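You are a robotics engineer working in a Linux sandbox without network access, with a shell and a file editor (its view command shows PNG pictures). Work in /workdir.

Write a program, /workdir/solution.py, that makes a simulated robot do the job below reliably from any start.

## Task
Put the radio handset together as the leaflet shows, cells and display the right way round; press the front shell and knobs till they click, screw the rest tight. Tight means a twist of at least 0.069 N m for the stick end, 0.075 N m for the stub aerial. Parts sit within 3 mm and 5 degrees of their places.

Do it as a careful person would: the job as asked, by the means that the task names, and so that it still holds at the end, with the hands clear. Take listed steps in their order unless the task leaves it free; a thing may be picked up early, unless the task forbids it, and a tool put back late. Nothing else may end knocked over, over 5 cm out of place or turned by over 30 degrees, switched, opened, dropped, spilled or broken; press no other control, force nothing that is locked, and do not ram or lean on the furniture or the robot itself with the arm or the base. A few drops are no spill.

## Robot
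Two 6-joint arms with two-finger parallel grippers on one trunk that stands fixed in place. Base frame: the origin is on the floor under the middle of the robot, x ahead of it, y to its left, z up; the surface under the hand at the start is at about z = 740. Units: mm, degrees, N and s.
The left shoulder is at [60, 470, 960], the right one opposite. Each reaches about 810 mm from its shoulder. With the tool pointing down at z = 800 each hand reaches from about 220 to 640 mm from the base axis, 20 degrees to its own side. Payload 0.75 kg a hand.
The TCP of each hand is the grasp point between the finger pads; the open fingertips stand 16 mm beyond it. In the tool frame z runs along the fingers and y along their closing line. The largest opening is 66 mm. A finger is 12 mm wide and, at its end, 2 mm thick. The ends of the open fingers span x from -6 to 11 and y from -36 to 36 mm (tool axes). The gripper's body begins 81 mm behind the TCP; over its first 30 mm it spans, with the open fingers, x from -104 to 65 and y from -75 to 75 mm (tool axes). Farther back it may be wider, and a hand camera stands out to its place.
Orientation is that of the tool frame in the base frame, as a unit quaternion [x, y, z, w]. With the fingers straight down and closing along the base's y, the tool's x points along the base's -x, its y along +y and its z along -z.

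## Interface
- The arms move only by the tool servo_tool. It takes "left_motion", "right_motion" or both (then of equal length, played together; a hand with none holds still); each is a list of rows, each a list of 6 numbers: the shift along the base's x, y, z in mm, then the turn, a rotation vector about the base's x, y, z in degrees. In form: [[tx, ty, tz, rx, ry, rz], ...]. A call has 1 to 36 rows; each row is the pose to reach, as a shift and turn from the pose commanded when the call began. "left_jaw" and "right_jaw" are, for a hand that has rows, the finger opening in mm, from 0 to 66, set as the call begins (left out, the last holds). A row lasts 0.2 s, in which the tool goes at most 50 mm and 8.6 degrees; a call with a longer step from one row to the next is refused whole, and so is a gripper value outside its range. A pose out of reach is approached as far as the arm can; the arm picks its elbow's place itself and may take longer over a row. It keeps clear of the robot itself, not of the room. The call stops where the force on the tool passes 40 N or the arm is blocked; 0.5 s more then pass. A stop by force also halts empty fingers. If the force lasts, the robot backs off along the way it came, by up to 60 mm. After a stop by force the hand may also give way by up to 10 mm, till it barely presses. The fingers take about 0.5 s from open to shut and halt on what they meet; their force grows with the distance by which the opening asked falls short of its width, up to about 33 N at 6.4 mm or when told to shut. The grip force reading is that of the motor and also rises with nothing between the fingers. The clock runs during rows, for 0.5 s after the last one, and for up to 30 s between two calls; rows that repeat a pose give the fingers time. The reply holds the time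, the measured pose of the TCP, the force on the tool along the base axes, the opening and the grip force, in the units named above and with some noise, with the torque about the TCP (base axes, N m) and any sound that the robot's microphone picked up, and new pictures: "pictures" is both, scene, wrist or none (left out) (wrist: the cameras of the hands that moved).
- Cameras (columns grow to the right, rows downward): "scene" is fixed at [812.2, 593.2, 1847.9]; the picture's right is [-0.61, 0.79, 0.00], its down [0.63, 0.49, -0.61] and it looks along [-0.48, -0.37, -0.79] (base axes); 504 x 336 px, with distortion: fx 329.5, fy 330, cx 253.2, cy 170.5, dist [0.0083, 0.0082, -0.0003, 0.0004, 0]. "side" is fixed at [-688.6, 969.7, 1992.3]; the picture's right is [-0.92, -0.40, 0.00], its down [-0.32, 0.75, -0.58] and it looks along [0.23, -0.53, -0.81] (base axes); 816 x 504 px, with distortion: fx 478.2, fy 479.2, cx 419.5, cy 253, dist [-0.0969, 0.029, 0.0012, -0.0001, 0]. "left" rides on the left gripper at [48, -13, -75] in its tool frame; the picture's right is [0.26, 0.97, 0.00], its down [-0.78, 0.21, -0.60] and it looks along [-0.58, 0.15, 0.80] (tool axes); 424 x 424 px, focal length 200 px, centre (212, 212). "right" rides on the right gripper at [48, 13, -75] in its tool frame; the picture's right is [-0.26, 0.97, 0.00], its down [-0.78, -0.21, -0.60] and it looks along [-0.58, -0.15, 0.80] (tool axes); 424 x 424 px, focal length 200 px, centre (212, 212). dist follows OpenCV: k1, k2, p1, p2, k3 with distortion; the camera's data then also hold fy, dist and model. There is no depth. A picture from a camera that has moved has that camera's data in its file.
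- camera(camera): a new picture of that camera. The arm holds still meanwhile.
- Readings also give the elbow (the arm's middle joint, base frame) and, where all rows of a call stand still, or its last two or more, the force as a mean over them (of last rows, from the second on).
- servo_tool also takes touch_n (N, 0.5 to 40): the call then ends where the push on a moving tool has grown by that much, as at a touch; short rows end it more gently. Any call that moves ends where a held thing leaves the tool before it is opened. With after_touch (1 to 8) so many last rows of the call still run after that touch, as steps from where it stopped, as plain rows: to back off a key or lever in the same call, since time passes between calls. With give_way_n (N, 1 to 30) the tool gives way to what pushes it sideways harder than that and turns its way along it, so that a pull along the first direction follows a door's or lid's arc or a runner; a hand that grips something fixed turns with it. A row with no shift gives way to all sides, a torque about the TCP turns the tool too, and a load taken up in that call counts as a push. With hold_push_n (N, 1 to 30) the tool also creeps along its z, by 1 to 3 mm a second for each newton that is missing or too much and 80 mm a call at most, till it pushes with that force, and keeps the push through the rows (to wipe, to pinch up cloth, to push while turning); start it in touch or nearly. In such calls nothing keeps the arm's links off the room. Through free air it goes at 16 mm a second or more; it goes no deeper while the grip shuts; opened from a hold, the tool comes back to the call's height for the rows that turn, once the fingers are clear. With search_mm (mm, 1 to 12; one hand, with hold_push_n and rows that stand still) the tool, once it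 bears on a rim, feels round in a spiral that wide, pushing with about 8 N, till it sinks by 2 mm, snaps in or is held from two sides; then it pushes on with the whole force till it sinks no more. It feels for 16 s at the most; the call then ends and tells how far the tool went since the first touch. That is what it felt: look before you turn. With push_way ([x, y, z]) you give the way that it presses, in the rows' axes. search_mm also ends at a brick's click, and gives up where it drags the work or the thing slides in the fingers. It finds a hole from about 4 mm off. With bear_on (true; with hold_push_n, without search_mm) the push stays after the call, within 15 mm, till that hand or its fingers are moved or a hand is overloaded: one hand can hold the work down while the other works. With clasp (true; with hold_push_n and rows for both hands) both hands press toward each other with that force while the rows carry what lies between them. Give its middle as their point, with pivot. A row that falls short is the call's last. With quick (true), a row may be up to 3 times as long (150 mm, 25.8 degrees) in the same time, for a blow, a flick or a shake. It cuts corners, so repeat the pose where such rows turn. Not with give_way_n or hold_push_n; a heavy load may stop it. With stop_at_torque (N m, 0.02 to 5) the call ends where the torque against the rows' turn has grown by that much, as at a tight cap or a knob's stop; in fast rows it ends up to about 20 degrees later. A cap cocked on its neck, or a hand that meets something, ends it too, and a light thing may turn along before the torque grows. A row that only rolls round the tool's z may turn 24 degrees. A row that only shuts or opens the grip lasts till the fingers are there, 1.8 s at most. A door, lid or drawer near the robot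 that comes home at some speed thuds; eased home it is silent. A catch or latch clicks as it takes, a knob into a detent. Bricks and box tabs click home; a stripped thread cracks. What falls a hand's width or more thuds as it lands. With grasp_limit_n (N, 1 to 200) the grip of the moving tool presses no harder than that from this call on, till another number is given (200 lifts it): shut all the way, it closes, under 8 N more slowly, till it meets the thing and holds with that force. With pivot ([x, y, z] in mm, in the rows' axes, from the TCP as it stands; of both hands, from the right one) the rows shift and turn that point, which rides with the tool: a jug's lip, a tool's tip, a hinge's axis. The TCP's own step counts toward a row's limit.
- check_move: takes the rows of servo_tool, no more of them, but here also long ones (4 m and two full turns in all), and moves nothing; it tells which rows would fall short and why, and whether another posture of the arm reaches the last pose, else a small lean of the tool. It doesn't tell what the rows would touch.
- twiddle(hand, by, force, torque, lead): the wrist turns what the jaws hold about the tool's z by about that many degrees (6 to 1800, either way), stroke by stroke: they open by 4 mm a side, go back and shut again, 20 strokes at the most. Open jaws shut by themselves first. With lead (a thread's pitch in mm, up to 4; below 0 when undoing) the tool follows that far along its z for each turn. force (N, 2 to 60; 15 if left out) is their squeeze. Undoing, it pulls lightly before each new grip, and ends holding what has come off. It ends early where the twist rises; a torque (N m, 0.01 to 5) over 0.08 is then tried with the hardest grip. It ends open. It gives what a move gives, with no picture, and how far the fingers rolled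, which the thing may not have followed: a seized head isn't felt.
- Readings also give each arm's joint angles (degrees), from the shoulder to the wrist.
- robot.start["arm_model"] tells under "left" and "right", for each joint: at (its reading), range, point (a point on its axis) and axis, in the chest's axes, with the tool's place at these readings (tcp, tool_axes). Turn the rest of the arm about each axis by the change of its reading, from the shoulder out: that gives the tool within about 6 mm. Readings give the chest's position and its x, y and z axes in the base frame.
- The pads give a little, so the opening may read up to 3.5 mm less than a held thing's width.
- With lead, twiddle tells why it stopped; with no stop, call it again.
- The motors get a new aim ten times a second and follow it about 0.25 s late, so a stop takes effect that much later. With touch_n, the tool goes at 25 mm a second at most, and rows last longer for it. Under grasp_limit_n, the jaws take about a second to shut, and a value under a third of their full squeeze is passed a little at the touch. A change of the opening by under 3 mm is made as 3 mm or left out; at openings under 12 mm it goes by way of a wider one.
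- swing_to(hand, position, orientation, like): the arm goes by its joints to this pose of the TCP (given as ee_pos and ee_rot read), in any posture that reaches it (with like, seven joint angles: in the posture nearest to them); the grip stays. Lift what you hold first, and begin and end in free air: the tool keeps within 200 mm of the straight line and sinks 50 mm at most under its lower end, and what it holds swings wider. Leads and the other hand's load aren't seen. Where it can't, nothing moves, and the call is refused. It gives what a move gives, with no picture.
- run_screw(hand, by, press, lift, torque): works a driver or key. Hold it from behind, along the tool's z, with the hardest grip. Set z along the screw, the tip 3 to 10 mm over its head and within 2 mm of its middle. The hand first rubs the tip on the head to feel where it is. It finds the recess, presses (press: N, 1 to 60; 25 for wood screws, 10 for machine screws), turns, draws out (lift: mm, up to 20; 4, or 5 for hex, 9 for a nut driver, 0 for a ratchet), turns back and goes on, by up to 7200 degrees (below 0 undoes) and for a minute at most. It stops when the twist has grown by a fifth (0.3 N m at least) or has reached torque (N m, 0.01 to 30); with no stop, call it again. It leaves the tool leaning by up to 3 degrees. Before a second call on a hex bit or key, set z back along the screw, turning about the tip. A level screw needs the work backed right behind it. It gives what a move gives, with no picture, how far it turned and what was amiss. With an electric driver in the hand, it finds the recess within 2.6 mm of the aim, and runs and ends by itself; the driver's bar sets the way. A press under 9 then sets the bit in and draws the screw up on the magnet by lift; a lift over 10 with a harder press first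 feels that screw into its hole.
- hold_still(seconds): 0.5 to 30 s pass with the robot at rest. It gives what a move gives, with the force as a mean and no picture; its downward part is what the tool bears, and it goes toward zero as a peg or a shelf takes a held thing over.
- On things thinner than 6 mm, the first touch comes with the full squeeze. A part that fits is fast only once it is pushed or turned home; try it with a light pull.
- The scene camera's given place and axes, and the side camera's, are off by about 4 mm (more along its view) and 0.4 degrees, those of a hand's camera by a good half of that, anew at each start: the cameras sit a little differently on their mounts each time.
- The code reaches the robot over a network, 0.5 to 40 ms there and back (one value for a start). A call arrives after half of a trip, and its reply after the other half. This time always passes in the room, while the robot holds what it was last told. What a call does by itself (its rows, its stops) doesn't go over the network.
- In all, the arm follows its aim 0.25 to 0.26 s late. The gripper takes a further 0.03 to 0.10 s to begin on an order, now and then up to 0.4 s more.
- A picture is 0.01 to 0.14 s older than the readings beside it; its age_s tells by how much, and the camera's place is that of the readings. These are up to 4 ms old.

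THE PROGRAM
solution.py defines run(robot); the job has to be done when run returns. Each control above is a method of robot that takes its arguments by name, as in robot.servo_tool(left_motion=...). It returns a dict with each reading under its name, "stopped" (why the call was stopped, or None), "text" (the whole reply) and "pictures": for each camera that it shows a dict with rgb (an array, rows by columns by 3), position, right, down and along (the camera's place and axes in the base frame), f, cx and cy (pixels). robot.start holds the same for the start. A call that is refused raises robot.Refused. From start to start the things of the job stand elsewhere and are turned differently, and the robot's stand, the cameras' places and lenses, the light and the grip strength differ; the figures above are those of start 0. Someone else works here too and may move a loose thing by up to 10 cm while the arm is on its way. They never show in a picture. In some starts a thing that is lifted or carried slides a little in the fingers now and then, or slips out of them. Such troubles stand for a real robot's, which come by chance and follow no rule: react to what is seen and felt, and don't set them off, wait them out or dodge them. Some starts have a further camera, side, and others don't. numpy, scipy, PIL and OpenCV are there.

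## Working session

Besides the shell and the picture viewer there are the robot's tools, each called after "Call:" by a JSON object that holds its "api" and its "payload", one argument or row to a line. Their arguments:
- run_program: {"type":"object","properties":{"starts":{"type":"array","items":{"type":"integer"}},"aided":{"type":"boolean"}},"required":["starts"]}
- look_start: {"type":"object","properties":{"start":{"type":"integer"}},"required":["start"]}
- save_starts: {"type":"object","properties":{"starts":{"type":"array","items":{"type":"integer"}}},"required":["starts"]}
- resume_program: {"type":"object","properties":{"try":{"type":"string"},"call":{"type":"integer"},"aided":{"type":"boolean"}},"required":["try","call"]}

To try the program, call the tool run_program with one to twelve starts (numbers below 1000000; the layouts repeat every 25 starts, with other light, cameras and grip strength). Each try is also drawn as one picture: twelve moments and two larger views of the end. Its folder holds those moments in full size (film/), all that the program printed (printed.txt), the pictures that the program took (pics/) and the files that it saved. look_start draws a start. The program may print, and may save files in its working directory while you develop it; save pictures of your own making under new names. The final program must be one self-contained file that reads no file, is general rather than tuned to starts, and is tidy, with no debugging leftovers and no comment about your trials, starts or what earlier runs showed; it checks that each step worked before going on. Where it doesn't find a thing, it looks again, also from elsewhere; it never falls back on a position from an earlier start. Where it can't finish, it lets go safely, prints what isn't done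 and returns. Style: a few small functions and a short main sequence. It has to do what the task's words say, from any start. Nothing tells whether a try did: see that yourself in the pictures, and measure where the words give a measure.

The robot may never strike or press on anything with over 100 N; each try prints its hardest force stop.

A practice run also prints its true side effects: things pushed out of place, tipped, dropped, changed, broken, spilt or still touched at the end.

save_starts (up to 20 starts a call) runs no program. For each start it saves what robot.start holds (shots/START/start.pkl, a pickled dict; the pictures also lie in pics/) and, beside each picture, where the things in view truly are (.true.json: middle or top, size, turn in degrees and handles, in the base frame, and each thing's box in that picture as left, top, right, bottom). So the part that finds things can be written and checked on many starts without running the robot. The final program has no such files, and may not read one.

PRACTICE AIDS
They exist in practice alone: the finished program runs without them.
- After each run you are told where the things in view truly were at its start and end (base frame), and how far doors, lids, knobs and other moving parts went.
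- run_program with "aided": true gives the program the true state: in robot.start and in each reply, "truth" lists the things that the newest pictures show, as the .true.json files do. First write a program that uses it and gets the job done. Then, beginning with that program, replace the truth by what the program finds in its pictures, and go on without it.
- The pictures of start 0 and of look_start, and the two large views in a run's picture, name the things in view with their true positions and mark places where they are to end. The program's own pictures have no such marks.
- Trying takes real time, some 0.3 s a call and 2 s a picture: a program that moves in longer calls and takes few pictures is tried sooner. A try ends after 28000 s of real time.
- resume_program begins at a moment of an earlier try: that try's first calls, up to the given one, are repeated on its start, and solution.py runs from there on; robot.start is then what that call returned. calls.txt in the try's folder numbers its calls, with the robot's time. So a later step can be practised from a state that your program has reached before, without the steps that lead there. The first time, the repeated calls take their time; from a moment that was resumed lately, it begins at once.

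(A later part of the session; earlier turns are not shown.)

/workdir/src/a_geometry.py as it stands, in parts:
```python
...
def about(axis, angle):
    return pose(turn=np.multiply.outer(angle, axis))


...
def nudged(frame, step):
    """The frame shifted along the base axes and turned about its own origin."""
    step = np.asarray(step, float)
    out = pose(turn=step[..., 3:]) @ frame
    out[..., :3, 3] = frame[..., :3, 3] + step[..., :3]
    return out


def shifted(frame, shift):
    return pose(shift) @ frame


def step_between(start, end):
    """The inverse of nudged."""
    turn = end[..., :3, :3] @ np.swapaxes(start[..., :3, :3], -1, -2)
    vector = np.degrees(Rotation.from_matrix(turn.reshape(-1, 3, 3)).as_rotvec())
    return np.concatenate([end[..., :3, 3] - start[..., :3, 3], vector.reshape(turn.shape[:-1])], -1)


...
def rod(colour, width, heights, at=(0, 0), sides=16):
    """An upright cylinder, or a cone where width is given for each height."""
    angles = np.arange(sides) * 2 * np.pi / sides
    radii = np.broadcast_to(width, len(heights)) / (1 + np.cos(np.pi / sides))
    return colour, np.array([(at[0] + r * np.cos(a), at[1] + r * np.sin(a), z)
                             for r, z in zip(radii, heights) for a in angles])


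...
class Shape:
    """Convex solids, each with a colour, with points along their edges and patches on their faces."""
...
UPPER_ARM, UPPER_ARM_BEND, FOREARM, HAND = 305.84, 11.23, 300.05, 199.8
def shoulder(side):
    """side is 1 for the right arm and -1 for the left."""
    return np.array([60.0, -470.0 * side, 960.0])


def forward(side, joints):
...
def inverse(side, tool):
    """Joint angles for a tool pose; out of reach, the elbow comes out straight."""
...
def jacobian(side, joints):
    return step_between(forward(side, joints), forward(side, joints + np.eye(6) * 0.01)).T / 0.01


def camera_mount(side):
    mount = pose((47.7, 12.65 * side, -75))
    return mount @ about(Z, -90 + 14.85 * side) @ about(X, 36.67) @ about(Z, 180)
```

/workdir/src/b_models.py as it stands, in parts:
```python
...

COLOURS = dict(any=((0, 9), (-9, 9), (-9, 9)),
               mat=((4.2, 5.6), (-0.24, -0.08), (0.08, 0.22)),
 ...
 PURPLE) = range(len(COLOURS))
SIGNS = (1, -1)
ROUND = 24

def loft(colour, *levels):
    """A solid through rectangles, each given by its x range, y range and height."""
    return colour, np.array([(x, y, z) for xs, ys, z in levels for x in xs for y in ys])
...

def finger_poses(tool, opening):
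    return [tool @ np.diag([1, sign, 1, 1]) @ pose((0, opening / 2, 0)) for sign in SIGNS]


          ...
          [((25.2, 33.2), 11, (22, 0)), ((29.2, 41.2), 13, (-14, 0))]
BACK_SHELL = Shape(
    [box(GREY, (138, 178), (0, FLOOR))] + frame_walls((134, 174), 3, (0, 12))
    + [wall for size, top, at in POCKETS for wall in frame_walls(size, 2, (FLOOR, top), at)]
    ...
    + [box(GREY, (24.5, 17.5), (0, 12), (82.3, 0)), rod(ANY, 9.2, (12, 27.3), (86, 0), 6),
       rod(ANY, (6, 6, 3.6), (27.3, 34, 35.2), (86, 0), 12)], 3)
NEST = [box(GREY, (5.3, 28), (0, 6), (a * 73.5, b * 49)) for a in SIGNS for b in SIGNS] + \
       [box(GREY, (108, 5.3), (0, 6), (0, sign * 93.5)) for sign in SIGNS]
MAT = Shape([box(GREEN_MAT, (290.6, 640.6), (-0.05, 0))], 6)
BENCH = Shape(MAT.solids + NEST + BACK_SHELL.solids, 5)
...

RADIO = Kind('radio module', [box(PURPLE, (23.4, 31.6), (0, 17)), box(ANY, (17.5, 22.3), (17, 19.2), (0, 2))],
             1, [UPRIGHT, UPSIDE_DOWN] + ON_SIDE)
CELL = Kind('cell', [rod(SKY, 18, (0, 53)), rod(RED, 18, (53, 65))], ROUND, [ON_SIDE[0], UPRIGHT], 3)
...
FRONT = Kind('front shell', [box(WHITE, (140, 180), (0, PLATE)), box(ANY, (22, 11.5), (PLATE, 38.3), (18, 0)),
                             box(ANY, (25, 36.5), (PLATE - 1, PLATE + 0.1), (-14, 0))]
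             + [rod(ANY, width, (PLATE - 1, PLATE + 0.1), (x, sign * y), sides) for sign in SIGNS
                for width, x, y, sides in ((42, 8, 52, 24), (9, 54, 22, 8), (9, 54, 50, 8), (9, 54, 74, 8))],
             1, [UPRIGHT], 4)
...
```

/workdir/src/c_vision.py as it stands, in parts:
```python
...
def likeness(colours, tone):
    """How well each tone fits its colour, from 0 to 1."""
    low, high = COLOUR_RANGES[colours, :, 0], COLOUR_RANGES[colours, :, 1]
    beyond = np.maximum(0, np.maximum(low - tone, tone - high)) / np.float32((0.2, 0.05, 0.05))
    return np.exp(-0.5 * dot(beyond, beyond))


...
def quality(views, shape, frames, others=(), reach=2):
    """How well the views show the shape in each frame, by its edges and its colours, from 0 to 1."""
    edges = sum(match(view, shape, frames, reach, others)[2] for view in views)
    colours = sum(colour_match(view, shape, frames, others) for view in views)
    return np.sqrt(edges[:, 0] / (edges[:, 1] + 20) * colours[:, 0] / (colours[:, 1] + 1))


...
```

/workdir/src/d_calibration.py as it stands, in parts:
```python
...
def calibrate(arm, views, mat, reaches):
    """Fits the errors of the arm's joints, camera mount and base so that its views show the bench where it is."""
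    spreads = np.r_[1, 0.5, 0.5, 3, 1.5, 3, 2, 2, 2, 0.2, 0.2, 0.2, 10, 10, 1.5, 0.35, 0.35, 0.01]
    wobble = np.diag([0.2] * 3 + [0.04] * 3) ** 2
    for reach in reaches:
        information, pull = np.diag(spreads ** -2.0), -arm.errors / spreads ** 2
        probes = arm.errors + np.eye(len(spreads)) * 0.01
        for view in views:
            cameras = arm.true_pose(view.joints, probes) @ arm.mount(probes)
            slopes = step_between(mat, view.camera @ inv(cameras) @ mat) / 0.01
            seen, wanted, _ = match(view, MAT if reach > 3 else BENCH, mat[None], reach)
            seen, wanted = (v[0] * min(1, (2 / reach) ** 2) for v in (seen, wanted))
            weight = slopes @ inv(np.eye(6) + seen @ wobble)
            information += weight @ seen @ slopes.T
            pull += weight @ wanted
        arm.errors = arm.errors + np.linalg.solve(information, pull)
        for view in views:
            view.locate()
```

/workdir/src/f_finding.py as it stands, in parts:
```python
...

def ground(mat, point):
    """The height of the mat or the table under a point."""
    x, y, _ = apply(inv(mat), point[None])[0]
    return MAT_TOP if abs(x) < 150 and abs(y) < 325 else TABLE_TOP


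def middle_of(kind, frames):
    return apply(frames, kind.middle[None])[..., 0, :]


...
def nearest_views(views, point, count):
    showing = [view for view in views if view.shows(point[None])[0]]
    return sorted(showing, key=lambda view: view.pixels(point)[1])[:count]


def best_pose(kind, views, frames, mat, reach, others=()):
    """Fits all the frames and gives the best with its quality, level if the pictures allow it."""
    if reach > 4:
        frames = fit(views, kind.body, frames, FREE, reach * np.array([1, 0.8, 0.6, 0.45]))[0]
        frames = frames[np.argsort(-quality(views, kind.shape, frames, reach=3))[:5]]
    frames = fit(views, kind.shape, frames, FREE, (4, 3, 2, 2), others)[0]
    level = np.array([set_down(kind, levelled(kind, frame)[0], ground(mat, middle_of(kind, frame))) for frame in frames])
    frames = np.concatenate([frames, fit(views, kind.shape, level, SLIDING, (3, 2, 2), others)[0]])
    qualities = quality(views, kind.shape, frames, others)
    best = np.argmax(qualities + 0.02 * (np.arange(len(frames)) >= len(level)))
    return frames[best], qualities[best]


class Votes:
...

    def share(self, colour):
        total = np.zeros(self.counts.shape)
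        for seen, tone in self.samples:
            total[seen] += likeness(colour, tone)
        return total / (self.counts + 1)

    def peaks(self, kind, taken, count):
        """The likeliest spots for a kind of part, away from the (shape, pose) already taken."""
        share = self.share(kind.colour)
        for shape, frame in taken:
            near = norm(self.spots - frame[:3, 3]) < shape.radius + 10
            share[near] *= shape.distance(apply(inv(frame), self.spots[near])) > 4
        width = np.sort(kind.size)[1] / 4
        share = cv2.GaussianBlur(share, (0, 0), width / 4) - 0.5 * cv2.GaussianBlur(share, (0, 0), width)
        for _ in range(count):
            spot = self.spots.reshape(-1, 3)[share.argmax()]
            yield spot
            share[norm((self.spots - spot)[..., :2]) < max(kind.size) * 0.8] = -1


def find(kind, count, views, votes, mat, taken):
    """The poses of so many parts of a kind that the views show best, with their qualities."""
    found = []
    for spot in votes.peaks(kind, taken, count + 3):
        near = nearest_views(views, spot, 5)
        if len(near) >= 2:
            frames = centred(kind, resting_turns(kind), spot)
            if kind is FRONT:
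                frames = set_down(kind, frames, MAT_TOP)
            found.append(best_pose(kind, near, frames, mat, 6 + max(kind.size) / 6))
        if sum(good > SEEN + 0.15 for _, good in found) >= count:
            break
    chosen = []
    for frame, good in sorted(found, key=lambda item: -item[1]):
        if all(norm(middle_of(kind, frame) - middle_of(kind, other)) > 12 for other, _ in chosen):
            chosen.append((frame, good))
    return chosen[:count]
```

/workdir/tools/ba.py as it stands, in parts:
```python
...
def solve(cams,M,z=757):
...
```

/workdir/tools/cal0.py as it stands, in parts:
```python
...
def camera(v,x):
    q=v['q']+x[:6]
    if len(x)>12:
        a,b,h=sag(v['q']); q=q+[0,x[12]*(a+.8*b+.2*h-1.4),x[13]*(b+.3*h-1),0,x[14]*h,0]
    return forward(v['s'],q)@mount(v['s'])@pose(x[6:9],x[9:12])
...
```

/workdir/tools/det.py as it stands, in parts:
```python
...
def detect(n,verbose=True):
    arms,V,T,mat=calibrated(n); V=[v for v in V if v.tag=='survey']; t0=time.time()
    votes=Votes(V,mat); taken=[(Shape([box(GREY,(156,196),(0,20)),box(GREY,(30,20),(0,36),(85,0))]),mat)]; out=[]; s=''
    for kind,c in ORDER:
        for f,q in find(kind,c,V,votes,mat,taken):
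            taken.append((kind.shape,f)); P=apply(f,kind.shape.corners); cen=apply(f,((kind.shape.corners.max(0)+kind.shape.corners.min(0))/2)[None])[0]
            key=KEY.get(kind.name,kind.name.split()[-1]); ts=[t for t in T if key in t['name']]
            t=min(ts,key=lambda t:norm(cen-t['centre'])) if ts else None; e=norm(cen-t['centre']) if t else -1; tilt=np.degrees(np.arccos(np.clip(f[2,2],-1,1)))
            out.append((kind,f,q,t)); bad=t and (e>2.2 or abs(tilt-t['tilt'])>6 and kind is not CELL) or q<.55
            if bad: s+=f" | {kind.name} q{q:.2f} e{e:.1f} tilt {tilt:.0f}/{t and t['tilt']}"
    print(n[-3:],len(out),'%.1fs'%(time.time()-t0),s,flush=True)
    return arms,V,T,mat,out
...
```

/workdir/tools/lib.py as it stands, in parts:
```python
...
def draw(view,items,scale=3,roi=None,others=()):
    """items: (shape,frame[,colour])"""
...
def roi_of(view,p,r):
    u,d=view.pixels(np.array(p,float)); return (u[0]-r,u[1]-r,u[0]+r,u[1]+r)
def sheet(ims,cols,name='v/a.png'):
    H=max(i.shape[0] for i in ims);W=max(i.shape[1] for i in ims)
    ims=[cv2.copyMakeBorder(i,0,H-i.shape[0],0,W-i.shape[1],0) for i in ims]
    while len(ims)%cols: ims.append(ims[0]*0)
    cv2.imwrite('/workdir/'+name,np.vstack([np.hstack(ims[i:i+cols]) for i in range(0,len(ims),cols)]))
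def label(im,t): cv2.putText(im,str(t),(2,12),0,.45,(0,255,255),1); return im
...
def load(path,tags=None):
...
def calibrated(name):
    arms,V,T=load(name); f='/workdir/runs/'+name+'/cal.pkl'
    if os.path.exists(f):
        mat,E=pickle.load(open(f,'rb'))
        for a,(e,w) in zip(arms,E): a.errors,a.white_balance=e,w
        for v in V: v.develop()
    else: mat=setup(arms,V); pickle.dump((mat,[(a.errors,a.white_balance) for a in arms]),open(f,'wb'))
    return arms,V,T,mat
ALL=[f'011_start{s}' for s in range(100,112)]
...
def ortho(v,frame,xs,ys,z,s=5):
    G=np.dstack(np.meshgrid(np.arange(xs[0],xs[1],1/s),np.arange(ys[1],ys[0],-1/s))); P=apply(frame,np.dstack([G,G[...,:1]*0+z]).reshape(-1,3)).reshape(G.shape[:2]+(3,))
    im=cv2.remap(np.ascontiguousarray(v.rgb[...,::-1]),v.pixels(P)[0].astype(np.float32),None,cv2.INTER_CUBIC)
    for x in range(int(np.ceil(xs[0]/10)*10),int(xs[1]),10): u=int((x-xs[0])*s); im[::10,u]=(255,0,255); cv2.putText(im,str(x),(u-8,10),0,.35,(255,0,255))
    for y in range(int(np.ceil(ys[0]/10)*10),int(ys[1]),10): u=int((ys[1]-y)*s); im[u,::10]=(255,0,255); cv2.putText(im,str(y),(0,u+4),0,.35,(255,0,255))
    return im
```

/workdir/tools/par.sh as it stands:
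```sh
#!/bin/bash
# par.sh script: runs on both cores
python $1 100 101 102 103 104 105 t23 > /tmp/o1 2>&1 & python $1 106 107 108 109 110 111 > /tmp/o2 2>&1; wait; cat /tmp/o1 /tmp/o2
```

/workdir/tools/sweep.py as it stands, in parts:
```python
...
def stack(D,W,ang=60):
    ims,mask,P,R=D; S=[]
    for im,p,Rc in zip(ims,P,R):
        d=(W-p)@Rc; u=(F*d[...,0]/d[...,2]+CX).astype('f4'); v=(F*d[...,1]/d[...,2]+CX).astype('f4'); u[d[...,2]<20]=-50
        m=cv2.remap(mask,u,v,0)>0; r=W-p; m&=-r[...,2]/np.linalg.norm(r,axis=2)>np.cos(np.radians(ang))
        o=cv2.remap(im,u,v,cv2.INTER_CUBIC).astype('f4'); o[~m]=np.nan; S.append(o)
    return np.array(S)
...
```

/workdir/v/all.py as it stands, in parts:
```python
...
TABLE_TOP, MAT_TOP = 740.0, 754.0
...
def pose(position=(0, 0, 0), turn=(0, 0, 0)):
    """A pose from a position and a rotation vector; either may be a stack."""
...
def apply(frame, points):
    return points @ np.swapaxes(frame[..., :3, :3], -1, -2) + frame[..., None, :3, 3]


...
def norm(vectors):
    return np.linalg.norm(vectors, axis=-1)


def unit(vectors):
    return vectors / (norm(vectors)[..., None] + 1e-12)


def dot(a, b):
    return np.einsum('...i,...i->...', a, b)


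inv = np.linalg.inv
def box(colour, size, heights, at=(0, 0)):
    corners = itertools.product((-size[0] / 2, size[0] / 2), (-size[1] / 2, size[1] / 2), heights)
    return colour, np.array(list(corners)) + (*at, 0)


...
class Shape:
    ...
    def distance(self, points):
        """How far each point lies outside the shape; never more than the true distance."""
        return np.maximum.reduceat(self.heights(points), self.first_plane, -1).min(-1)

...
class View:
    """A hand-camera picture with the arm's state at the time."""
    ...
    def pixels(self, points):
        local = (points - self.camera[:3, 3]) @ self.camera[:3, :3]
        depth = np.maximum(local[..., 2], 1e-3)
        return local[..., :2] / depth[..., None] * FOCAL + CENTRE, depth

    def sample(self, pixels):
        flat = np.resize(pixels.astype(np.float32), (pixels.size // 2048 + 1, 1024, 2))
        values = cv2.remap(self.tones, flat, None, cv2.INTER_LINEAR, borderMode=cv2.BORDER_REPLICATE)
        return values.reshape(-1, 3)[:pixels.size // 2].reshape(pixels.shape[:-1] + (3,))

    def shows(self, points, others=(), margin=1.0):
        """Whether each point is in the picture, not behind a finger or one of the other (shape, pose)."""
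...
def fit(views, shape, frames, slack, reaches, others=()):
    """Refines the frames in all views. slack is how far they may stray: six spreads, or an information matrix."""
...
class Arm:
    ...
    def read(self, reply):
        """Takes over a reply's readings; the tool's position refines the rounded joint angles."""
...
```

```bash
cd /workdir; python - <<'E'
import re
p='src/b_models.py'; s=open(p).read()
a=s.index('COLOURS = dict('); b=s.index('SIGNS = (1, -1)')
s=s[:a]+'''# Each colour is one or two boxes in the space of tones: brightness, red over green, green over blue.
COLOURS = dict(any=[((0, 9), (-9, 9), (-9, 9))],
               mat=[((4.2, 5.6), (-0.24, -0.08), (0.08, 0.22))],
               wood=[((4.4, 5.6), (0.12, 0.26), (0.2, 0.36))],
               black=[((0, 4.2), (-0.1, 0.15), (-0.04, 0.2)), ((0, 4.6), (-0.03, 0.07), (-0.05, 0.08))],
               grey=[((0, 9), (-0.04, 0.07), (-0.05, 0.08))],
               white=[((4.7, 9), (-0.03, 0.1), (-0.04, 0.13))],
               screen=[((4.8, 9), (-0.07, 0.01), (0.08, 0.22))],
               red=[((0, 9), (0.5, 2), (0, 0.33))],
               orange=[((4.6, 9), (0.33, 0.7), (0.22, 0.48))],
               yellow=[((0, 9), (0.05, 0.35), (0.47, 2))],
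               green=[((0, 9), (-1, -0.15), (0.33, 0.62))],
               teal=[((0, 4.35), (-1, -0.1), (0, 0.2)), ((0, 5.3), (-1, -0.27), (-0.01, 0.1))],
               sky=[((4.7, 9), (-0.33, -0.17), (-0.16, -0.05))],
               blue=[((0, 5.2), (-1, -0.12), (-1, -0.2))],
               purple=[((0, 9), (0.08, 0.45), (-1, -0.15))],
               lilac=[((4.9, 9), (0, 0.16), (-0.22, 0.05))])
COLOUR_RANGES = np.array([(boxes[0], boxes[-1]) for boxes in COLOURS.values()], np.float32)
(ANY, GREEN_MAT, WOOD, BLACK, GREY, WHITE, SCREEN, RED, ORANGE, YELLOW, GREEN, TEAL, SKY, BLUE, PURPLE,
 LILAC) = range(len(COLOURS))
'''+s[b:]
s=s.replace("box(ANY, (17.5, 22.3), (17, 19.2), (0, 2))","box(LILAC, (17.5, 22.3), (17, 19.2), (0, 2))")
s=s.replace("ROUND = 24\n\ndef","ROUND = 24\n\n\ndef")
open(p,'w').write(s)
p='src/c_vision.py'; s=open(p).read()
s=s.replace('''    low, high = COLOUR_RANGES[colours, :, 0], COLOUR_RANGES[colours, :, 1]
    beyond = np.maximum(0, np.maximum(low - tone, tone - high)) / np.float32((0.2, 0.05, 0.05))
    return np.exp(-0.5 * dot(beyond, beyond))
''','''    distances = []
    for ranges in (COLOUR_RANGES[colours, 0], COLOUR_RANGES[colours, 1]):
        beyond = np.maximum(0, np.maximum(ranges[..., 0] - tone, tone - ranges[..., 1])) * np.float32((5, 20, 20))
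        distances.append(dot(beyond, beyond))
    return np.exp(-0.5 * np.minimum(*distances))
''')
open(p,'w').write(s)
p='src/f_finding.py'; s=open(p).read()
s=s.replace('''    def share(self, colour):
        total = np.zeros(self.counts.shape)
        for seen, tone in self.samples:
            total[seen] += likeness(colour, tone)
''','''    def share(self, colours):
        total = np.zeros(self.counts.shape)
        for seen, tone in self.samples:
            total[seen] += np.max([likeness(colour, tone) for colour in colours], 0)
''')
s=s.replace("share = self.share(kind.colour)","share = self.share(set(kind.shape.colours) - {ANY, GREY})")
s=s.replace('''            found.append(best_pose(kind, near, frames, mat, 6 + max(kind.size) / 6))
''','''            others = [(shape, frame) for shape, frame in taken if norm(frame[:3, 3] - spot) < shape.radius + 60]
            found.append(best_pose(kind, near, frames, mat, 6 + max(kind.size) / 6, others))
''')
s=s.replace('''    qualities = quality(views, kind.shape, frames, others)
''','''    qualities = quality(views, kind.shape, frames, others) * (1 - 2 * overlap(kind, frames, mat, others))
''')
s=s.replace('''def best_pose(''','''def overlap(kind, frames, mat, others):
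    """For each frame, the share of the part's surface that would lie in the ground or in other things."""
    points = apply(frames, kind.shape.patches[0][::3])
    inside = points[..., 2] < ground(mat, points) - 2.5
    for shape, frame in others:
        inside |= shape.distance(apply(inv(frame), points)) < -0.5
    return inside.mean(-1)


def best_pose(''')
s=s.replace('''def ground(mat, point):
    """The height of the mat or the table under a point."""
    x, y, _ = apply(inv(mat), point[None])[0]
    return MAT_TOP if abs(x) < 150 and abs(y) < 325 else TABLE_TOP
''','''def ground(mat, points):
    """The height of the mat or the table under each point."""
    return np.where((abs(points - mat[:3, 3])[..., :2] < (150, 325)).all(-1), MAT_TOP, TABLE_TOP)
''')
s=s.replace("count + 3","count + 5")
open(p,'w').write(s)
E
cd tools; cat > t7.py <<'E'
from det import *
ims=[]
for n in ALL+['012_start23']:
  if n[-3:] in sys.argv:
    arms,V,T,mat,out=detect(n)
    for kind,f,q,t in out:
        tilt=np.degrees(np.arccos(np.clip(f[2,2],-1,1)))
        c=middle_of(kind,f)
        if q<.5 or t and (norm(c[:2]-t['centre'][:2])>6 and kind is not FRONT or kind is not CELL and abs(tilt-t['tilt'])>8):
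            for v in nearest_views(V,c,2): ims.append(label(draw(v,[(kind.shape,f)],2.,roi_of(v,c,36)),f'{n[-3:]} {kind.name[:4]} {q:.2f}'))
pickle.dump(ims,open('/tmp/ims'+sys.argv[1],'wb'))
E
cat > both.py <<'E'
from lib import *
sheet(sum([pickle.load(open('/tmp/ims'+k,'rb')) for k in('100','106')],[]),int(sys.argv[1]))
E
./par.sh t7.py; python both.py 10
```

```text
100 18 6.9s  | knob q0.55 e1.3 tilt 0/0
101 18 13.5s  | cell q0.79 e2.4 tilt 93/0 | radio module q0.52 e1.2 tilt 103/37 | potentiometer q0.52 e0.5 tilt 0/0
102 18 10.2s  | cell q0.51 e11.0 tilt 90/172 | display q0.70 e0.4 tilt 180/90 | potentiometer q0.28 e136.9 tilt 0/0 | knob q0.38 e143.2 tilt 83/90 | stick end q0.70 e0.9 tilt 172/180
103 17 12.1s  | blue gimbal q0.60 e2.4 tilt 19/19 | potentiometer q0.31 e374.7 tilt 87/0
104 18 11.5s  | display q0.53 e1.3 tilt 0/0 | radio module q0.75 e3.1 tilt 6/0
105 18 12.7s 
t23 18 9.2s  | potentiometer q0.39 e112.4 tilt 8/0
106 18 8.7s  | display q0.61 e837.0 tilt 95/18 | radio module q0.72 e2.1 tilt 146/36 | stick end q0.83 e1.3 tilt 72/90
107 18 12.4s  | potentiometer q0.52 e2.3 tilt 0/0
108 18 12.0s  | display q0.54 e1.2 tilt 9/21 | potentiometer q0.41 e0.7 tilt 0/0 | potentiometer q0.41 e1.7 tilt 0/0 | knob q0.58 e873.2 tilt 110/0 | stick end q0.66 e496.5 tilt 90/90
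109 18 8.8s  | cell q0.69 e2.6 tilt 91/158 | radio module q0.76 e0.7 tilt 180/0
110 18 13.7s  | potentiometer q0.53 e0.2 tilt 0/0 | white toggle q0.54 e0.4 tilt 0/0
111 18 8.2s 
```

View /workdir/v/a.png

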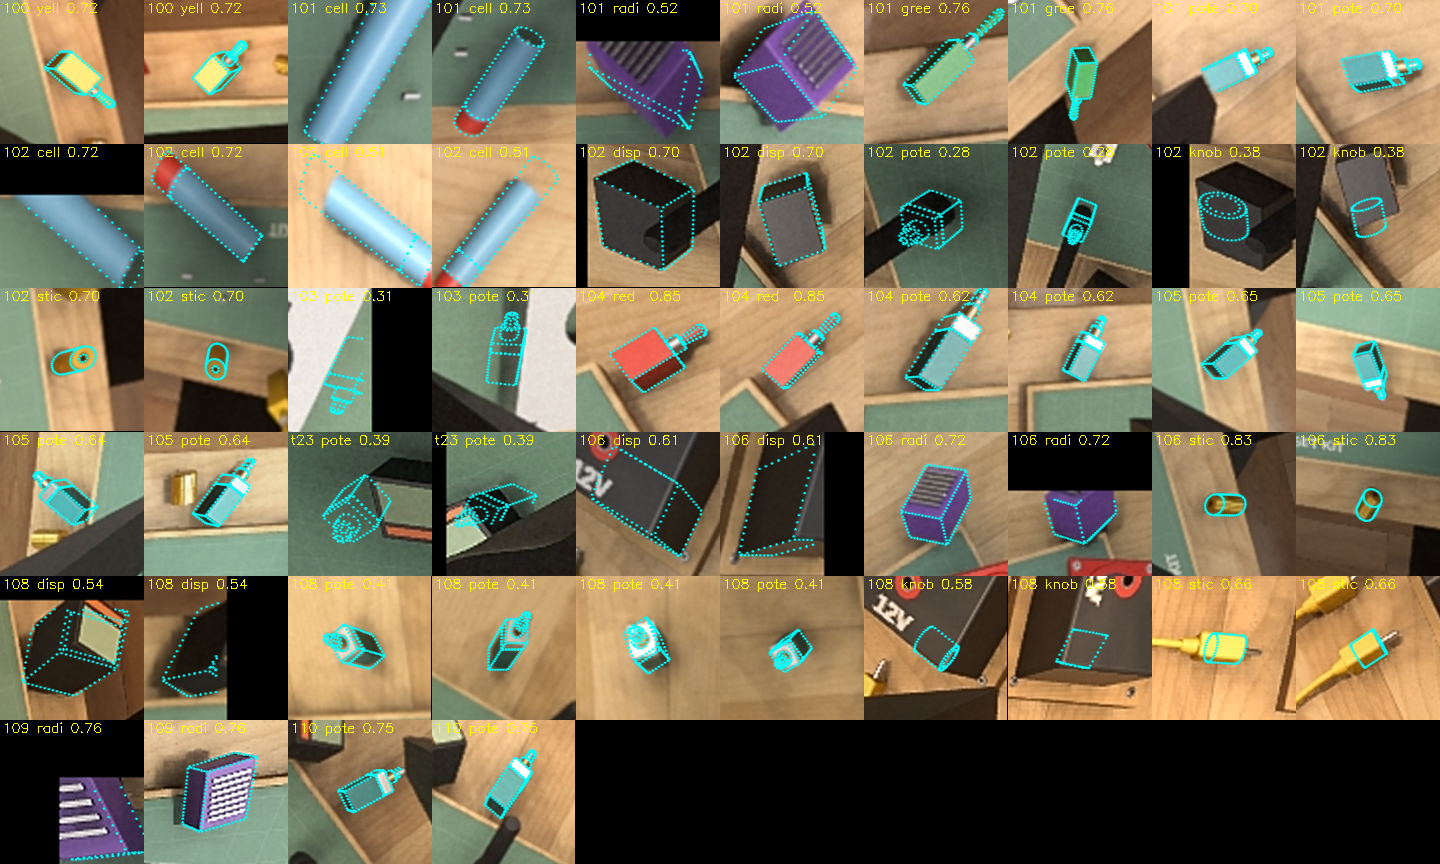

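```bash
cd /workdir/tools; cat > t6.py <<'E'
from det import *
ims=[]
for n in ['011_start100','011_start105','011_start109','011_start111']:
    arms,V,T,mat=calibrated(n); t=[t for t in T if 'radio' in t['name']][0]
    f=pose((*t['centre'][:2],t['foot_top_z'][0]),(0,0,t['yaw']+90)); f=fit(V,RADIO.shape,f[None],SLIDING,(4,3,2,2))[0][0]
    c=middle_of(RADIO,f)
    W=sorted([v for v in V if v.shows(apply(f,RADIO.shape.corners)).all()],key=lambda v:v.pixels(c)[1]/unit(v.camera[:3,3]-c)[2]**2)
    for v in W[:2]: ims.append(ortho(v,f,(-20,20),(-22,22),19,8))
sheet(ims,4)
E
python t6.py
```

```text
(no output)
```

View /workdir/v/a.png

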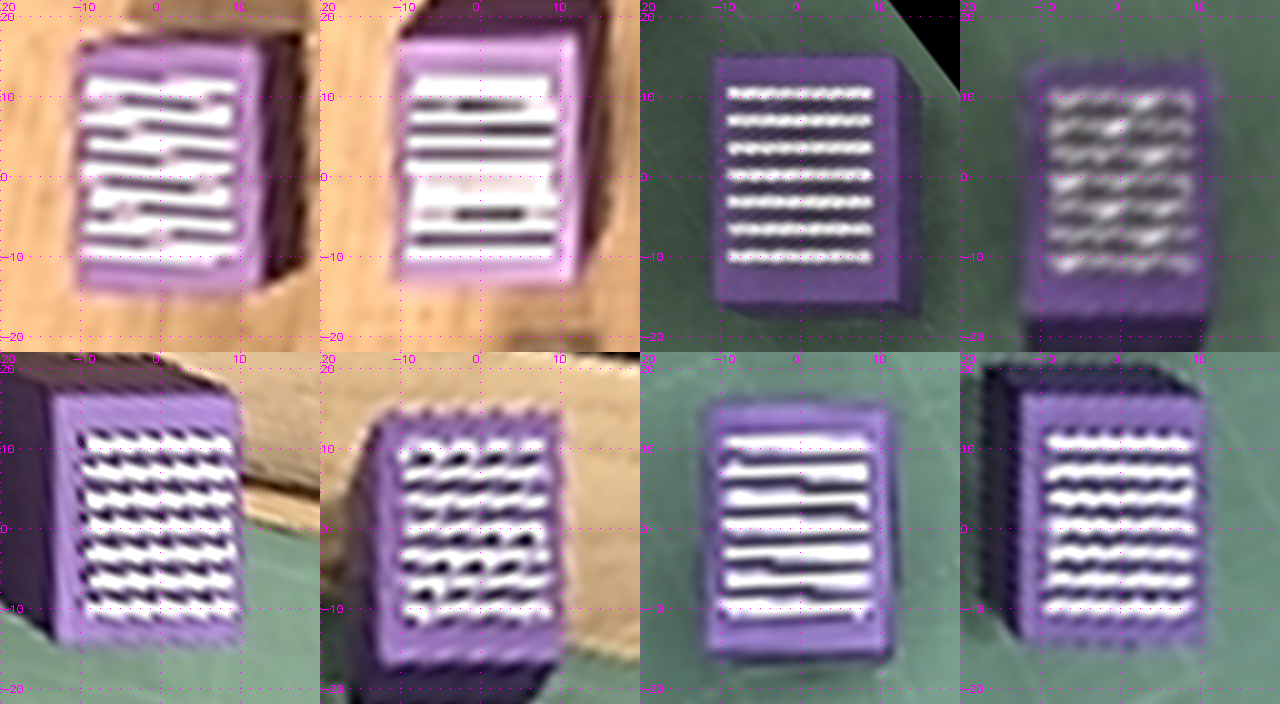

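```bash
cd /workdir; python - <<'E'
p='src/b_models.py'; s=open(p).read()
s=s.replace("lilac=[((4.9, 9), (0, 0.16), (-0.22, 0.05))])","lilac=[((0, 9), (-0.02, 0.12), (-0.14, 0.08))])")
a=s.index('MAT = Shape(')
s=s[:a]+'''PINS = [rod(GREY, 4.5, (0, 8), at, 6) for at in [(-115, 28), (-115, -28), (-100, -240), (-100, -287), (35, -290)]
        + list(itertools.product((-84, -106), (149, 197, 245, 293)))]
MAT_SIZE, TABLE_EDGE = np.array([300, 650]), -200
MAT = Shape([box(GREEN_MAT, MAT_SIZE - 9.4, (-0.05, 0))], 6)
MAT_WITH_SHELL = Shape(MAT.solids + NEST + SHELL_SOLIDS, 5)
UPRIGHT, UPSIDE_DOWN = np.eye(4), about(X, 180)
ON_SIDE = [about(Y, 90) @ about(Z, turn) for turn in (0, 90, 180, 270)]


class Kind:
    """A kind of part.

    Its first solid is its body. repeats tells how often a full turn about z brings it onto itself, and rests how it
    can lie. Each hold is a point to pinch, with the width there: a diameter, or the widths along x and y.
    """

    def __init__(self, name, solids, repeats, rests, holds, spacing=2.0):
        self.name, self.repeats, self.rests, self.holds = name, repeats, np.array(rests), holds
        self.shape = Shape(solids, spacing)
        self.body = Shape([solid for solid in solids if solid[0] == solids[0][0]], 1.5 * spacing)
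        self.body.sharp[:] = False
        self.middle, self.size = solids[0][1].mean(0), np.ptp(solids[0][1], axis=0)


def toggle(name, colour):
    solids = [box(colour, (13.5, 13.5), (0, 26.3)), rod(ANY, 6.2, (26.3, 33)),
              rod(colour, (3, 4.9, 2.5), (33, 45.8, 47.3), sides=8)]
    return Kind(name + ' toggle', solids, 4, [UPRIGHT, ON_SIDE[0]], [((0, 0, 20), (14, 14))])


def gimbal(name, colour):
    solids = [box(colour, (49, 49), (0, 24.6)), rod(ANY, 39.7, (24.6, 27), sides=20), rod(GREY, 26.7, (26, 27.2)),
              rod(ANY, 6.6, (27, 42), sides=8), rod(ANY, (3.6, 3.6, 2), (42, 48.5, 49.5), sides=8)]
    return Kind(name + ' gimbal', solids, 4, [UPRIGHT, ON_SIDE[0]], [((0, 0, 19), (50, 50)), ((0, 0, 37), 7)], 3)


BACK = Kind('back shell', SHELL_SOLIDS, 1, [UPRIGHT], [((-68.5, y, 9.5), (3, None)) for y in (-47, -35, 35, 47)], 3)
RADIO = Kind('radio module', [box(PURPLE, (23.4, 31.6), (0, 17)), box(LILAC, (17.5, 22.3), (17, 19.2))],
             2, [UPRIGHT, UPSIDE_DOWN] + ON_SIDE[:2], [((0, 0, 12.5), (24, 32)), ((0, 0, 9), (24, 32))])
CELL = Kind('cell', [rod(SKY, 18, (0, 53)), rod(RED, 18, (53, 65))], ROUND, [ON_SIDE[0], UPRIGHT],
            [((0, 0, 32.5), 18)], 3)
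DISPLAY = Kind('display', [box(BLACK, (27.4, 39.2), (0, 26.8)), box(SCREEN, (17.4, 34.2), (26, 27.1), (2.9, 0)),
                           box(ORANGE, (4.6, 34.6), (26, 27.1), (-10.5, 0))],
               1, [UPRIGHT, UPSIDE_DOWN] + ON_SIDE, [((0, 0, 19), (28, 40)), ((0, 0, 13.5), (28, 40))], 3)
TOGGLES = [toggle('red', RED), toggle('yellow', YELLOW), toggle('green', GREEN), toggle('white', WHITE)]
POT = Kind('potentiometer', [box(TEAL, (13.5, 13.5), (0, 20.4)), box(ANY, (13.5, 13.5), (20.4, 26.3)),
                             rod(ANY, 7.5, (26.3, 32.2), sides=12),
                             rod(ANY, (4.9, 4.9, 2.5), (32, 38.3, 39.3), sides=8)],
           4, [UPRIGHT, ON_SIDE[0]], [((0, 0, 20), (14, 14))])
GIMBALS = [gimbal('red', RED), gimbal('blue', BLUE)]
PLATE = 24.0
FRONT = Kind('front shell', [box(WHITE, (140, 180), (0, PLATE)), box(ANY, (22, 11.5), (PLATE, 38.3), (18, 0)),
                             box(ANY, (25, 36.5), (PLATE - 1, PLATE + 0.1), (-14, 0))]
             + [rod(ANY, width, (PLATE - 1, PLATE + 0.1), (x, sign * y), sides) for sign in SIGNS
                for width, x, y, sides in ((42, 8, 52, 24), (9, 54, 22, 8), (9, 54, 50, 8), (9, 54, 74, 8))],
             1, [UPRIGHT], [((18, 0, 31), (22, 12))], 4)
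KNOB = Kind('knob', [rod(BLACK, 15.6, (0, 14)), rod(WHITE, 11.3, (13, 14.3))],
            ROUND, [UPRIGHT, UPSIDE_DOWN, ON_SIDE[0]], [((0, 0, 8), 16)])
STICK_END = Kind('stick end', [rod(YELLOW, 13.4, (0, 17.6)), rod(ANY, 4.5, (-0.1, 1), sides=8)],
                 ROUND, [UPRIGHT, UPSIDE_DOWN, ON_SIDE[0]], [((0, 0, 9.5), 14)], 1.5)
AERIAL = Kind('aerial', [rod(BLACK, (11.6, 8.3, 5), (18, 79.6, 81.2)), rod(BLACK, 14.4, (0, 18))],
              ROUND, [UPRIGHT, ON_SIDE[0] @ about(Y, 2)], [((0, 0, 13), 15), ((0, 0, 35), 11)], 3)
'''
s=s.replace('''BACK_SHELL = Shape(
    [box''','''SHELL_SOLIDS = (
    [box''').replace("(86, 0), 12)], 3)","(86, 0), 12)])")
s=s.replace('''def finger_poses(''','''FINGERTIP, PAD_MIDDLE, WIDE_OPEN = 15.8, 3.3, 66
GRIPPER_BODY = Shape([box(BLACK, (64, 156), (-120, -78)), box(BLACK, (44, 56), (-110, -70), (48, 0)),
                      box(BLACK, (80, 60), (-135, -89), (-68, 0))], 5)


def finger_poses(''').replace("], 3)\n\n\nFINGERTIP","], 3)\nFINGERTIP")
open(p,'w').write(s)
p='src/d_calibration.py'; s=open(p).read(); s=s.replace("else BENCH","else MAT_WITH_SHELL"); open(p,'w').write(s)
E
cat > src/e_arm.py <<'E'
# ---------------------------------------------------------------- arms

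ROWS_PER_CALL, LONGEST_SPAN = 36, 590
STILL = np.array([0.02, 0.02, 0.025, 0.06, 0.06, 0.15])


class Mishap(Exception):
    """A step did not go as planned."""


class Arm:
    """One arm. Its joints trail their aims by a lag that depends on the way they last moved."""

    def __init__(self, robot, name):
        self.robot, self.name, self.side = robot, name, 1 if name == 'right' else -1
        self.errors, self.white_balance = np.zeros(18), np.ones(3, np.float32)
        self.lag_rising = np.array([-0.2, 0.15, -0.1, -0.15, -0.45, -0.2])
        self.lag_falling = np.array([0.2, 0.0, 0.85, 0.15, 0.25, 0.2])
        self.read(robot.start)
        self.aim = self.joints

    def read(self, reply):
        """Takes over a reply's readings; the tool's position refines the rounded joint angles."""
        joints = np.delete(reply[self.name + '_joint angles'], 2).astype(float)
        slopes = jacobian(self.side, joints)[:3]
        miss = reply[self.name + '_ee_pos'] - forward(self.side, joints)[:3, 3]
        self.joints = joints + slopes.T @ np.linalg.solve(slopes @ slopes.T + 20 * np.eye(3), miss)
        self.opening = reply[self.name + '_gripper_width']
        self.reply = reply

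    def base(self, errors):
        return pose(shoulder(self.side) + errors[..., 12:15], errors[..., 15:]) @ pose(-shoulder(self.side))

    def true_pose(self, joints, errors=None):
        errors = self.errors if errors is None else errors
        return self.base(errors) @ forward(self.side, joints + errors[..., :6])

    def mount(self, errors=None):
        return nudged(camera_mount(self.side), (self.errors if errors is None else errors)[..., 6:12])

    @property
    def tool(self):
        return self.true_pose(self.joints)

    def joints_for(self, tool):
        return inverse(self.side, inv(self.base(self.errors)) @ tool) - self.errors[:6]

    def strain(self, tools):
        """A cost for each tool pose that grows toward the limits of the joints, and is infinite beyond."""
        waist, lift, elbow, twist, wrist, roll = np.moveaxis(self.joints_for(tools), -1, 0)
        margins = np.stack([100 - abs(waist), 67 - lift, lift + 45, elbow - 22, 140 - elbow, (125 - abs(twist)) / 2,
                            wrist - 14, 123 - wrist, (168 - abs(roll)) / 2])
        return np.where(margins.min(0) < 0, np.inf, (np.maximum(0, 1 - margins / 15) ** 2).sum(0))

    def within_reach(self, tool):
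        """The pose, drawn toward the shoulder if it lies too far out."""
        wrist = tool[:3, 3] - tool[:3, 2] * HAND - shoulder(self.side)
        excess = norm(wrist[:2]) - np.sqrt(LONGEST_SPAN ** 2 - wrist[2] ** 2)
        return shifted(tool, -max(0, excess) * unit(wrist * (1, 1, 0)))

    def send(self, aims, opening=None, **options):
        """Plays joint aims as rows, with more rows between those that lie too far apart."""
        aims = np.vstack([self.aim, aims])
        poses = forward(self.side, aims)
        steps = step_between(poses[:-1], poses[1:])
        counts = np.maximum(norm(steps[:, :3]) / 40, norm(steps[:, 3:]) / 7).astype(int) + 1
        aims = np.vstack([np.linspace(a, b, n + 1)[1:] for a, b, n in zip(aims, aims[1:], counts)])
        if opening is not None:
            options[self.name + '_jaw'] = float(opening)
        for chunk in np.array_split(aims, (len(aims) - 1) // ROWS_PER_CALL + 1):
            rows = step_between(forward(self.side, self.aim), forward(self.side, chunk))
            self.read(self.robot.servo_tool(**{self.name + '_motion': rows.tolist()}, **options))
            self.aim = self.joints if self.reply['stopped'] else chunk[-1]
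            if self.reply['stopped']:
                raise Mishap(self.reply['stopped'])

    def follow(self, path, learn=True, **options):
        """Leads the joints along a path, taking up their play first and at each reversal."""
        path = np.vstack([self.joints, path])
        idle = np.ptp(path, axis=0) < STILL
        path[:, idle] = self.joints[idle]
        radii = norm((forward(self.side, path)[:, :3, 3] - shoulder(self.side))[:, :2])
        lag, way, aims = self.joints - self.aim, np.zeros(6), []
        for start, end, radius in zip(path, path[1:], radii[1:]):
            way = np.where(abs(end - start) * len(path) > STILL, np.sign(end - start), way)
            sag = np.array([0, 0.0053 * radius, 0, 0, 0, 0])
            lag = np.select([way > 0, way < 0], [self.lag_rising, self.lag_falling + sag], lag)
            aims += [end - lag] if aims else [start - lag, end - lag]
        self.send(aims + aims[-1:], **options)
        if learn:
            miss = np.clip(self.joints - path[-1], -1, 1) / 2
            self.lag_rising += miss * (way > 0)
            self.lag_falling += miss * (way < 0)

    def line(self, start, end, pace):
        """The joint angles along a straight line, pace mm apart."""
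        step = step_between(start, end)
        count = int(max(norm(step[:3]), 5 * norm(step[3:])) / pace) + 1
        return self.joints_for(nudged(start, np.linspace(0 * step, step, count + 1)[1:]))

    def move(self, target, pace=15, **options):
        self.follow(self.line(self.tool, target, pace), **options)

    def miss(self, target):
        return norm(step_between(self.tool @ pose(Z * FINGERTIP), target @ pose(Z * FINGERTIP)) * (1, 1, 0.5, 1, 1, 1))

    def settle(self, target, tolerance, **options):
        for _ in range(6):
            if self.miss(target) < tolerance:
                break
            self.move(target, **options)

    def swing(self, target):
        """Goes through free air by the joints; this also sets the aim anew."""
        self.aim = self.joints_for(target) - (0, 1, 0.4, 0, 0, 0)
        aim = forward(self.side, self.aim)
        self.read(self.robot.swing_to(hand=self.name, position=aim[:3, 3].tolist(),
                                      orientation=Rotation.from_matrix(aim[:3, :3]).as_quat().tolist(),
                                      like=np.insert(self.aim, 2, 0).tolist()))

    def grip(self, opening):
        self.send([self.aim] * 4, opening)

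    def look(self):
        return View(self, self.robot.camera(camera=self.name)['pictures'][self.name]['rgb'])


E
cat > src/f_finding.py <<'E'
# ---------------------------------------------------------------- finding parts

FREE, SLIDING = np.array([5, 5, 5, 20, 20, 20]), np.array([5, 5, 0.3, 0.3, 0.3, 20])
QUARTER_TURNS = pose(turn=np.degrees(Rotation.create_group('O').as_rotvec()))
SEEN = 0.45


def on_mat(mat, points):
    return (abs(points - mat[:3, 3])[..., :2] < MAT_SIZE / 2).all(-1)


def ground(mat, points):
    return np.where(on_mat(mat, points), MAT_TOP, TABLE_TOP)


def middle_of(kind, frames):
    return apply(frames, kind.middle[None])[..., 0, :]


def centred(kind, turns, point):
    """The frames turned as given, with the middle of the part's body at the point."""
    return shifted(turns, point - middle_of(kind, turns))


def lowest(kind, frames):
    return apply(frames, kind.shape.corners)[..., 2].min(-1)


def set_down(kind, frames, mat):
    return raised(frames, ground(mat, middle_of(kind, frames)) - lowest(kind, frames))


def alike_poses(kind, frame):
    return frame @ about(Z, np.arange(kind.repeats) * 360 / kind.repeats)


def levelled(kind, frame):
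    """The nearest pose in which the part can rest on a level surface."""
    up = frame[2, :3]
    downs = alike_poses(kind, kind.rests[:, None])[..., 2, :3].reshape(-1, 3)
    if kind.repeats == ROUND:
        downs = np.c_[np.outer(norm(kind.rests[:, 2, :2]), unit(up[:2])), kind.rests[:, 2, 2]]
    face = frame[:3, :3] @ downs[np.argmax(downs @ up)]
    angle = np.degrees(np.arccos(np.clip(face[2], -1, 1)))
    return centred(kind, about(unit(np.cross(face, Z)), angle) @ frame, middle_of(kind, frame))


def resting_turns(kind):
    """Orientations that cover the ways in which a part may lie about."""
    step = 15 if kind.size[0] > 100 else 30
    return np.concatenate([about(Z, np.arange(0, 360 / (kind.repeats if abs(rest[2, 2]) > 0.9 else 1), step)) @ rest
                           for rest in kind.rests])


def lookalikes(kind, frame):
    """The other poses in which the part's body would fill much the same space."""
    turns = QUARTER_TURNS[(abs(abs(QUARTER_TURNS[:, :3, :3]) @ kind.size - kind.size) < 2.5).all(1)]
    if kind.repeats > 2:
        turns = np.array([UPRIGHT, UPSIDE_DOWN] + ON_SIDE * bool(np.ptp(kind.size) < 5))
    frames = centred(kind, frame @ turns[1:], middle_of(kind, frame))
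    return frames[(frames[:, 2, 2] > 0) | (len(kind.rests) > 1)]


def nearest_views(kind, views, point, count):
    """The closest views that show all round the point."""
    probes = point + np.vstack([np.eye(3), -np.eye(3)]) * np.minimum(max(kind.size) / 2, (40, 40, 10))
    shares = np.array([view.shows(probes).mean() for view in views])
    order = np.argsort([view.pixels(point)[1] / (share ** 2 + 1e-6) for view, share in zip(views, shares)])
    return [views[i] for i in order[:count] if shares[i] >= 0.5]


def overlap(kind, frames, mat, others):
    """For each frame, the share of the part's surface that would lie in the ground or in other things."""
    points = apply(frames, kind.shape.patches[0][::3])
    inside = points[..., 2] < ground(mat, points) - 3
    for shape, frame in others:
        inside |= shape.distance(apply(inv(frame), points)) < -1
    return inside.mean(-1)


def refined(kind, views, frames, mat, others, reaches):
    """The frames fitted both freely and as resting on the ground, with their qualities."""
    free = fit(views, kind.shape, frames, FREE, reaches, others)[0]
    level = set_down(kind, np.array([levelled(kind, frame) for frame in free]), mat)
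    frames = np.stack([free, fit(views, kind.shape, level, SLIDING, (4, 3, 2, 2), others)[0]])
    qualities = np.array([quality(views, kind.shape, some, others) * (1 - 2 * overlap(kind, some, mat, others))
                          for some in frames])
    chosen = np.argmax(qualities + [[0], [0.03 + 0.05 / len(views)]], 0), np.arange(len(free))
    return frames[chosen], qualities[chosen]


def best_pose(kind, views, frames, mat, others, reach):
    """The pose that the views show best, near one of the frames or a lookalike of it, with its quality."""
    if len(frames) > 5:
        frames = fit(views, kind.body, frames, FREE, reach * np.array([1, 0.8, 0.6, 0.45]))[0]
        frames = frames[np.argsort(-quality(views, kind.shape, frames, reach=3))[:5]]
    frames, qualities = refined(kind, views, frames, mat, others, (reach * 0.7, 4, 3, 2, 2))
    frame, good = frames[qualities.argmax()], qualities.max()
    if good > 0.3:
        frames, qualities = refined(kind, views, lookalikes(kind, frame), mat, others, (reach, 4, 3, 2))
        if qualities.max() > good + 0.02:
            return frames[qualities.argmax()], qualities.max()
    return frame, good


class Votes:
    """How much each spot over a patch of the bench looks like each colour, over all views."""

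    def __init__(self, views, low, high, heights=(7, 21, 35, 50)):
        axes = np.arange(low[0], high[0], 4), np.arange(low[1], high[1], 4), TABLE_TOP + np.array(heights)
        self.spots = np.stack(np.meshgrid(*axes, indexing='ij'), -1)
        self.views, self.samples, self.counts = views, [], np.zeros(self.spots.shape[:-1])
        for view in views:
            seen = norm(self.spots - view.camera[:3, 3]) < 420
            seen[seen] = view.shows(self.spots[seen], margin=2)
            self.samples.append((seen, view.sample(view.pixels(self.spots[seen])[0])))
            self.counts += seen

    def share(self, colours):
        total = np.zeros(self.counts.shape)
        for seen, tone in self.samples:
            total[seen] += np.max([likeness(colour, tone) for colour in colours], 0)
        return total / (self.counts + 1)

    def peaks(self, kind, taken, count):
        """The likeliest spots for a kind of part, away from the (shape, pose) already taken."""
        share = self.share(set(kind.shape.colours) - {ANY, GREY} or {GREY})
        width = np.sort(kind.size)[1] / 4
        share = cv2.GaussianBlur(share, (0, 0), width / 4) - 0.5 * cv2.GaussianBlur(share, (0, 0), width)
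        for shape, frame in taken:
            near = norm(self.spots - frame[:3, 3]) < shape.radius + 10
            share[near] *= shape.distance(apply(inv(frame), self.spots[near])) > 5
        for _ in range(count):
            spot = self.spots.reshape(-1, 3)[share.argmax()]
            yield spot
            share[norm((self.spots - spot)[..., :2]) < max(kind.size) * 0.7] = -1


def nearby(taken, point, distance):
    return [(shape, frame) for shape, frame in taken if norm(frame[:3, 3] - point) < shape.radius + distance]


def find(kind, count, votes, mat, taken):
    """The poses of at most so many parts of a kind, the clearest first, with their qualities."""
    found = []
    for spot in votes.peaks(kind, taken, count + 6):
        views = nearest_views(kind, votes.views, spot, 6)
        if len(views) >= 2:
            frames = centred(kind, resting_turns(kind), spot)
            frames = set_down(kind, frames, mat) if len(kind.rests) == 1 else frames
            frame, good = best_pose(kind, views, frames, mat, nearby(taken, spot, 60), 6 + max(kind.size) / 6)
            twins = [item for item in found if norm(middle_of(kind, item[0]) - middle_of(kind, frame)) < 12]
            if good > max([SEEN - 0.1] + [other for _, other in twins]):
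                found = [item for item in found if not any(item is twin for twin in twins)] + [(frame, good)]
        if sum(good > SEEN + 0.2 for _, good in found) >= count:
            break
    return sorted(found, key=lambda item: -item[1])[:count]


E
python - <<'E'
p='/workdir/src/a_geometry.py'; s=open(p).read()
s=s.replace('''def step_between(''','''def raised(frame, height):
    return shifted(frame, np.multiply.outer(height, Z))


def step_between(''')
open(p,'w').write(s)
p='/workdir/tools/det.py'; s=open(p).read()
s=s.replace("votes=Votes(V,mat); taken=[(Shape([box(GREY,(156,196),(0,20)),box(GREY,(30,20),(0,36),(85,0))]),mat)]","votes=Votes(V,mat[:2,3]-(196,450),mat[:2,3]+(210,450)); taken=[(Shape([box(GREY,(150,190),(0,18))]+SHELL_SOLIDS[-3:]),mat)]").replace("find(kind,c,V,votes,mat,taken)","find(kind,c,votes,mat,taken)")
open(p,'w').write(s)
p='/workdir/tools/t7.py'; s=open(p).read()
s=s.replace("nearest_views(V,c,2)","nearest_views(kind,V,c,2)").replace("norm(c[:2]-t['centre'][:2])>6 and kind is not FRONT","norm(apply(f,(kind.shape.corners.max(0)+kind.shape.corners.min(0))[None]/2)[0]-t['centre'])>3")
open(p,'w').write(s)
E
cd tools; python -c "
from lib import *
print(QUARTER_TURNS[0])"; ./par.sh t7.py; python both.py 10
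```

```text
[[ 1.  0.  0.  0.]
 [ 0. -1. -0.  0.]
 [ 0.  0. -1.  0.]
 [ 0.  0.  0.  1.]]
100 18 14.5s  | knob q0.55 e1.3 tilt 0/0
101 18 20.3s  | radio module q0.77 e1.7 tilt 142/37 | potentiometer q0.51 e0.5 tilt 0/0
102 17 13.0s  | display q0.67 e0.5 tilt 180/90 | radio module q0.77 e1.1 tilt 179/0 | stick end q0.69 e1.3 tilt 9/180
103 17 22.8s  | blue gimbal q0.65 e24.6 tilt 162/19
104 18 21.4s  | blue gimbal q0.71 e2.4 tilt 21/21 | display q0.54 e0.9 tilt 0/0
105 18 20.6s 
t23 18 16.4s  | radio module q0.77 e0.3 tilt 180/0 | potentiometer q0.43 e380.7 tilt 104/0
106 18 10.8s  | radio module q0.72 e2.1 tilt 145/36
107 18 21.8s  | potentiometer q0.40 e103.3 tilt 30/0
108 18 21.5s  | potentiometer q0.42 e0.2 tilt 0/0 | potentiometer q0.42 e0.5 tilt 0/0 | knob q0.59 e466.7 tilt 122/0
109 18 16.2s  | cell q0.71 e2.7 tilt 93/158 | potentiometer q0.37 e200.9 tilt 113/0
110 18 24.5s  | potentiometer q0.53 e0.1 tilt 0/0 | white toggle q0.54 e0.4 tilt 0/0
111 18 13.7s 
```

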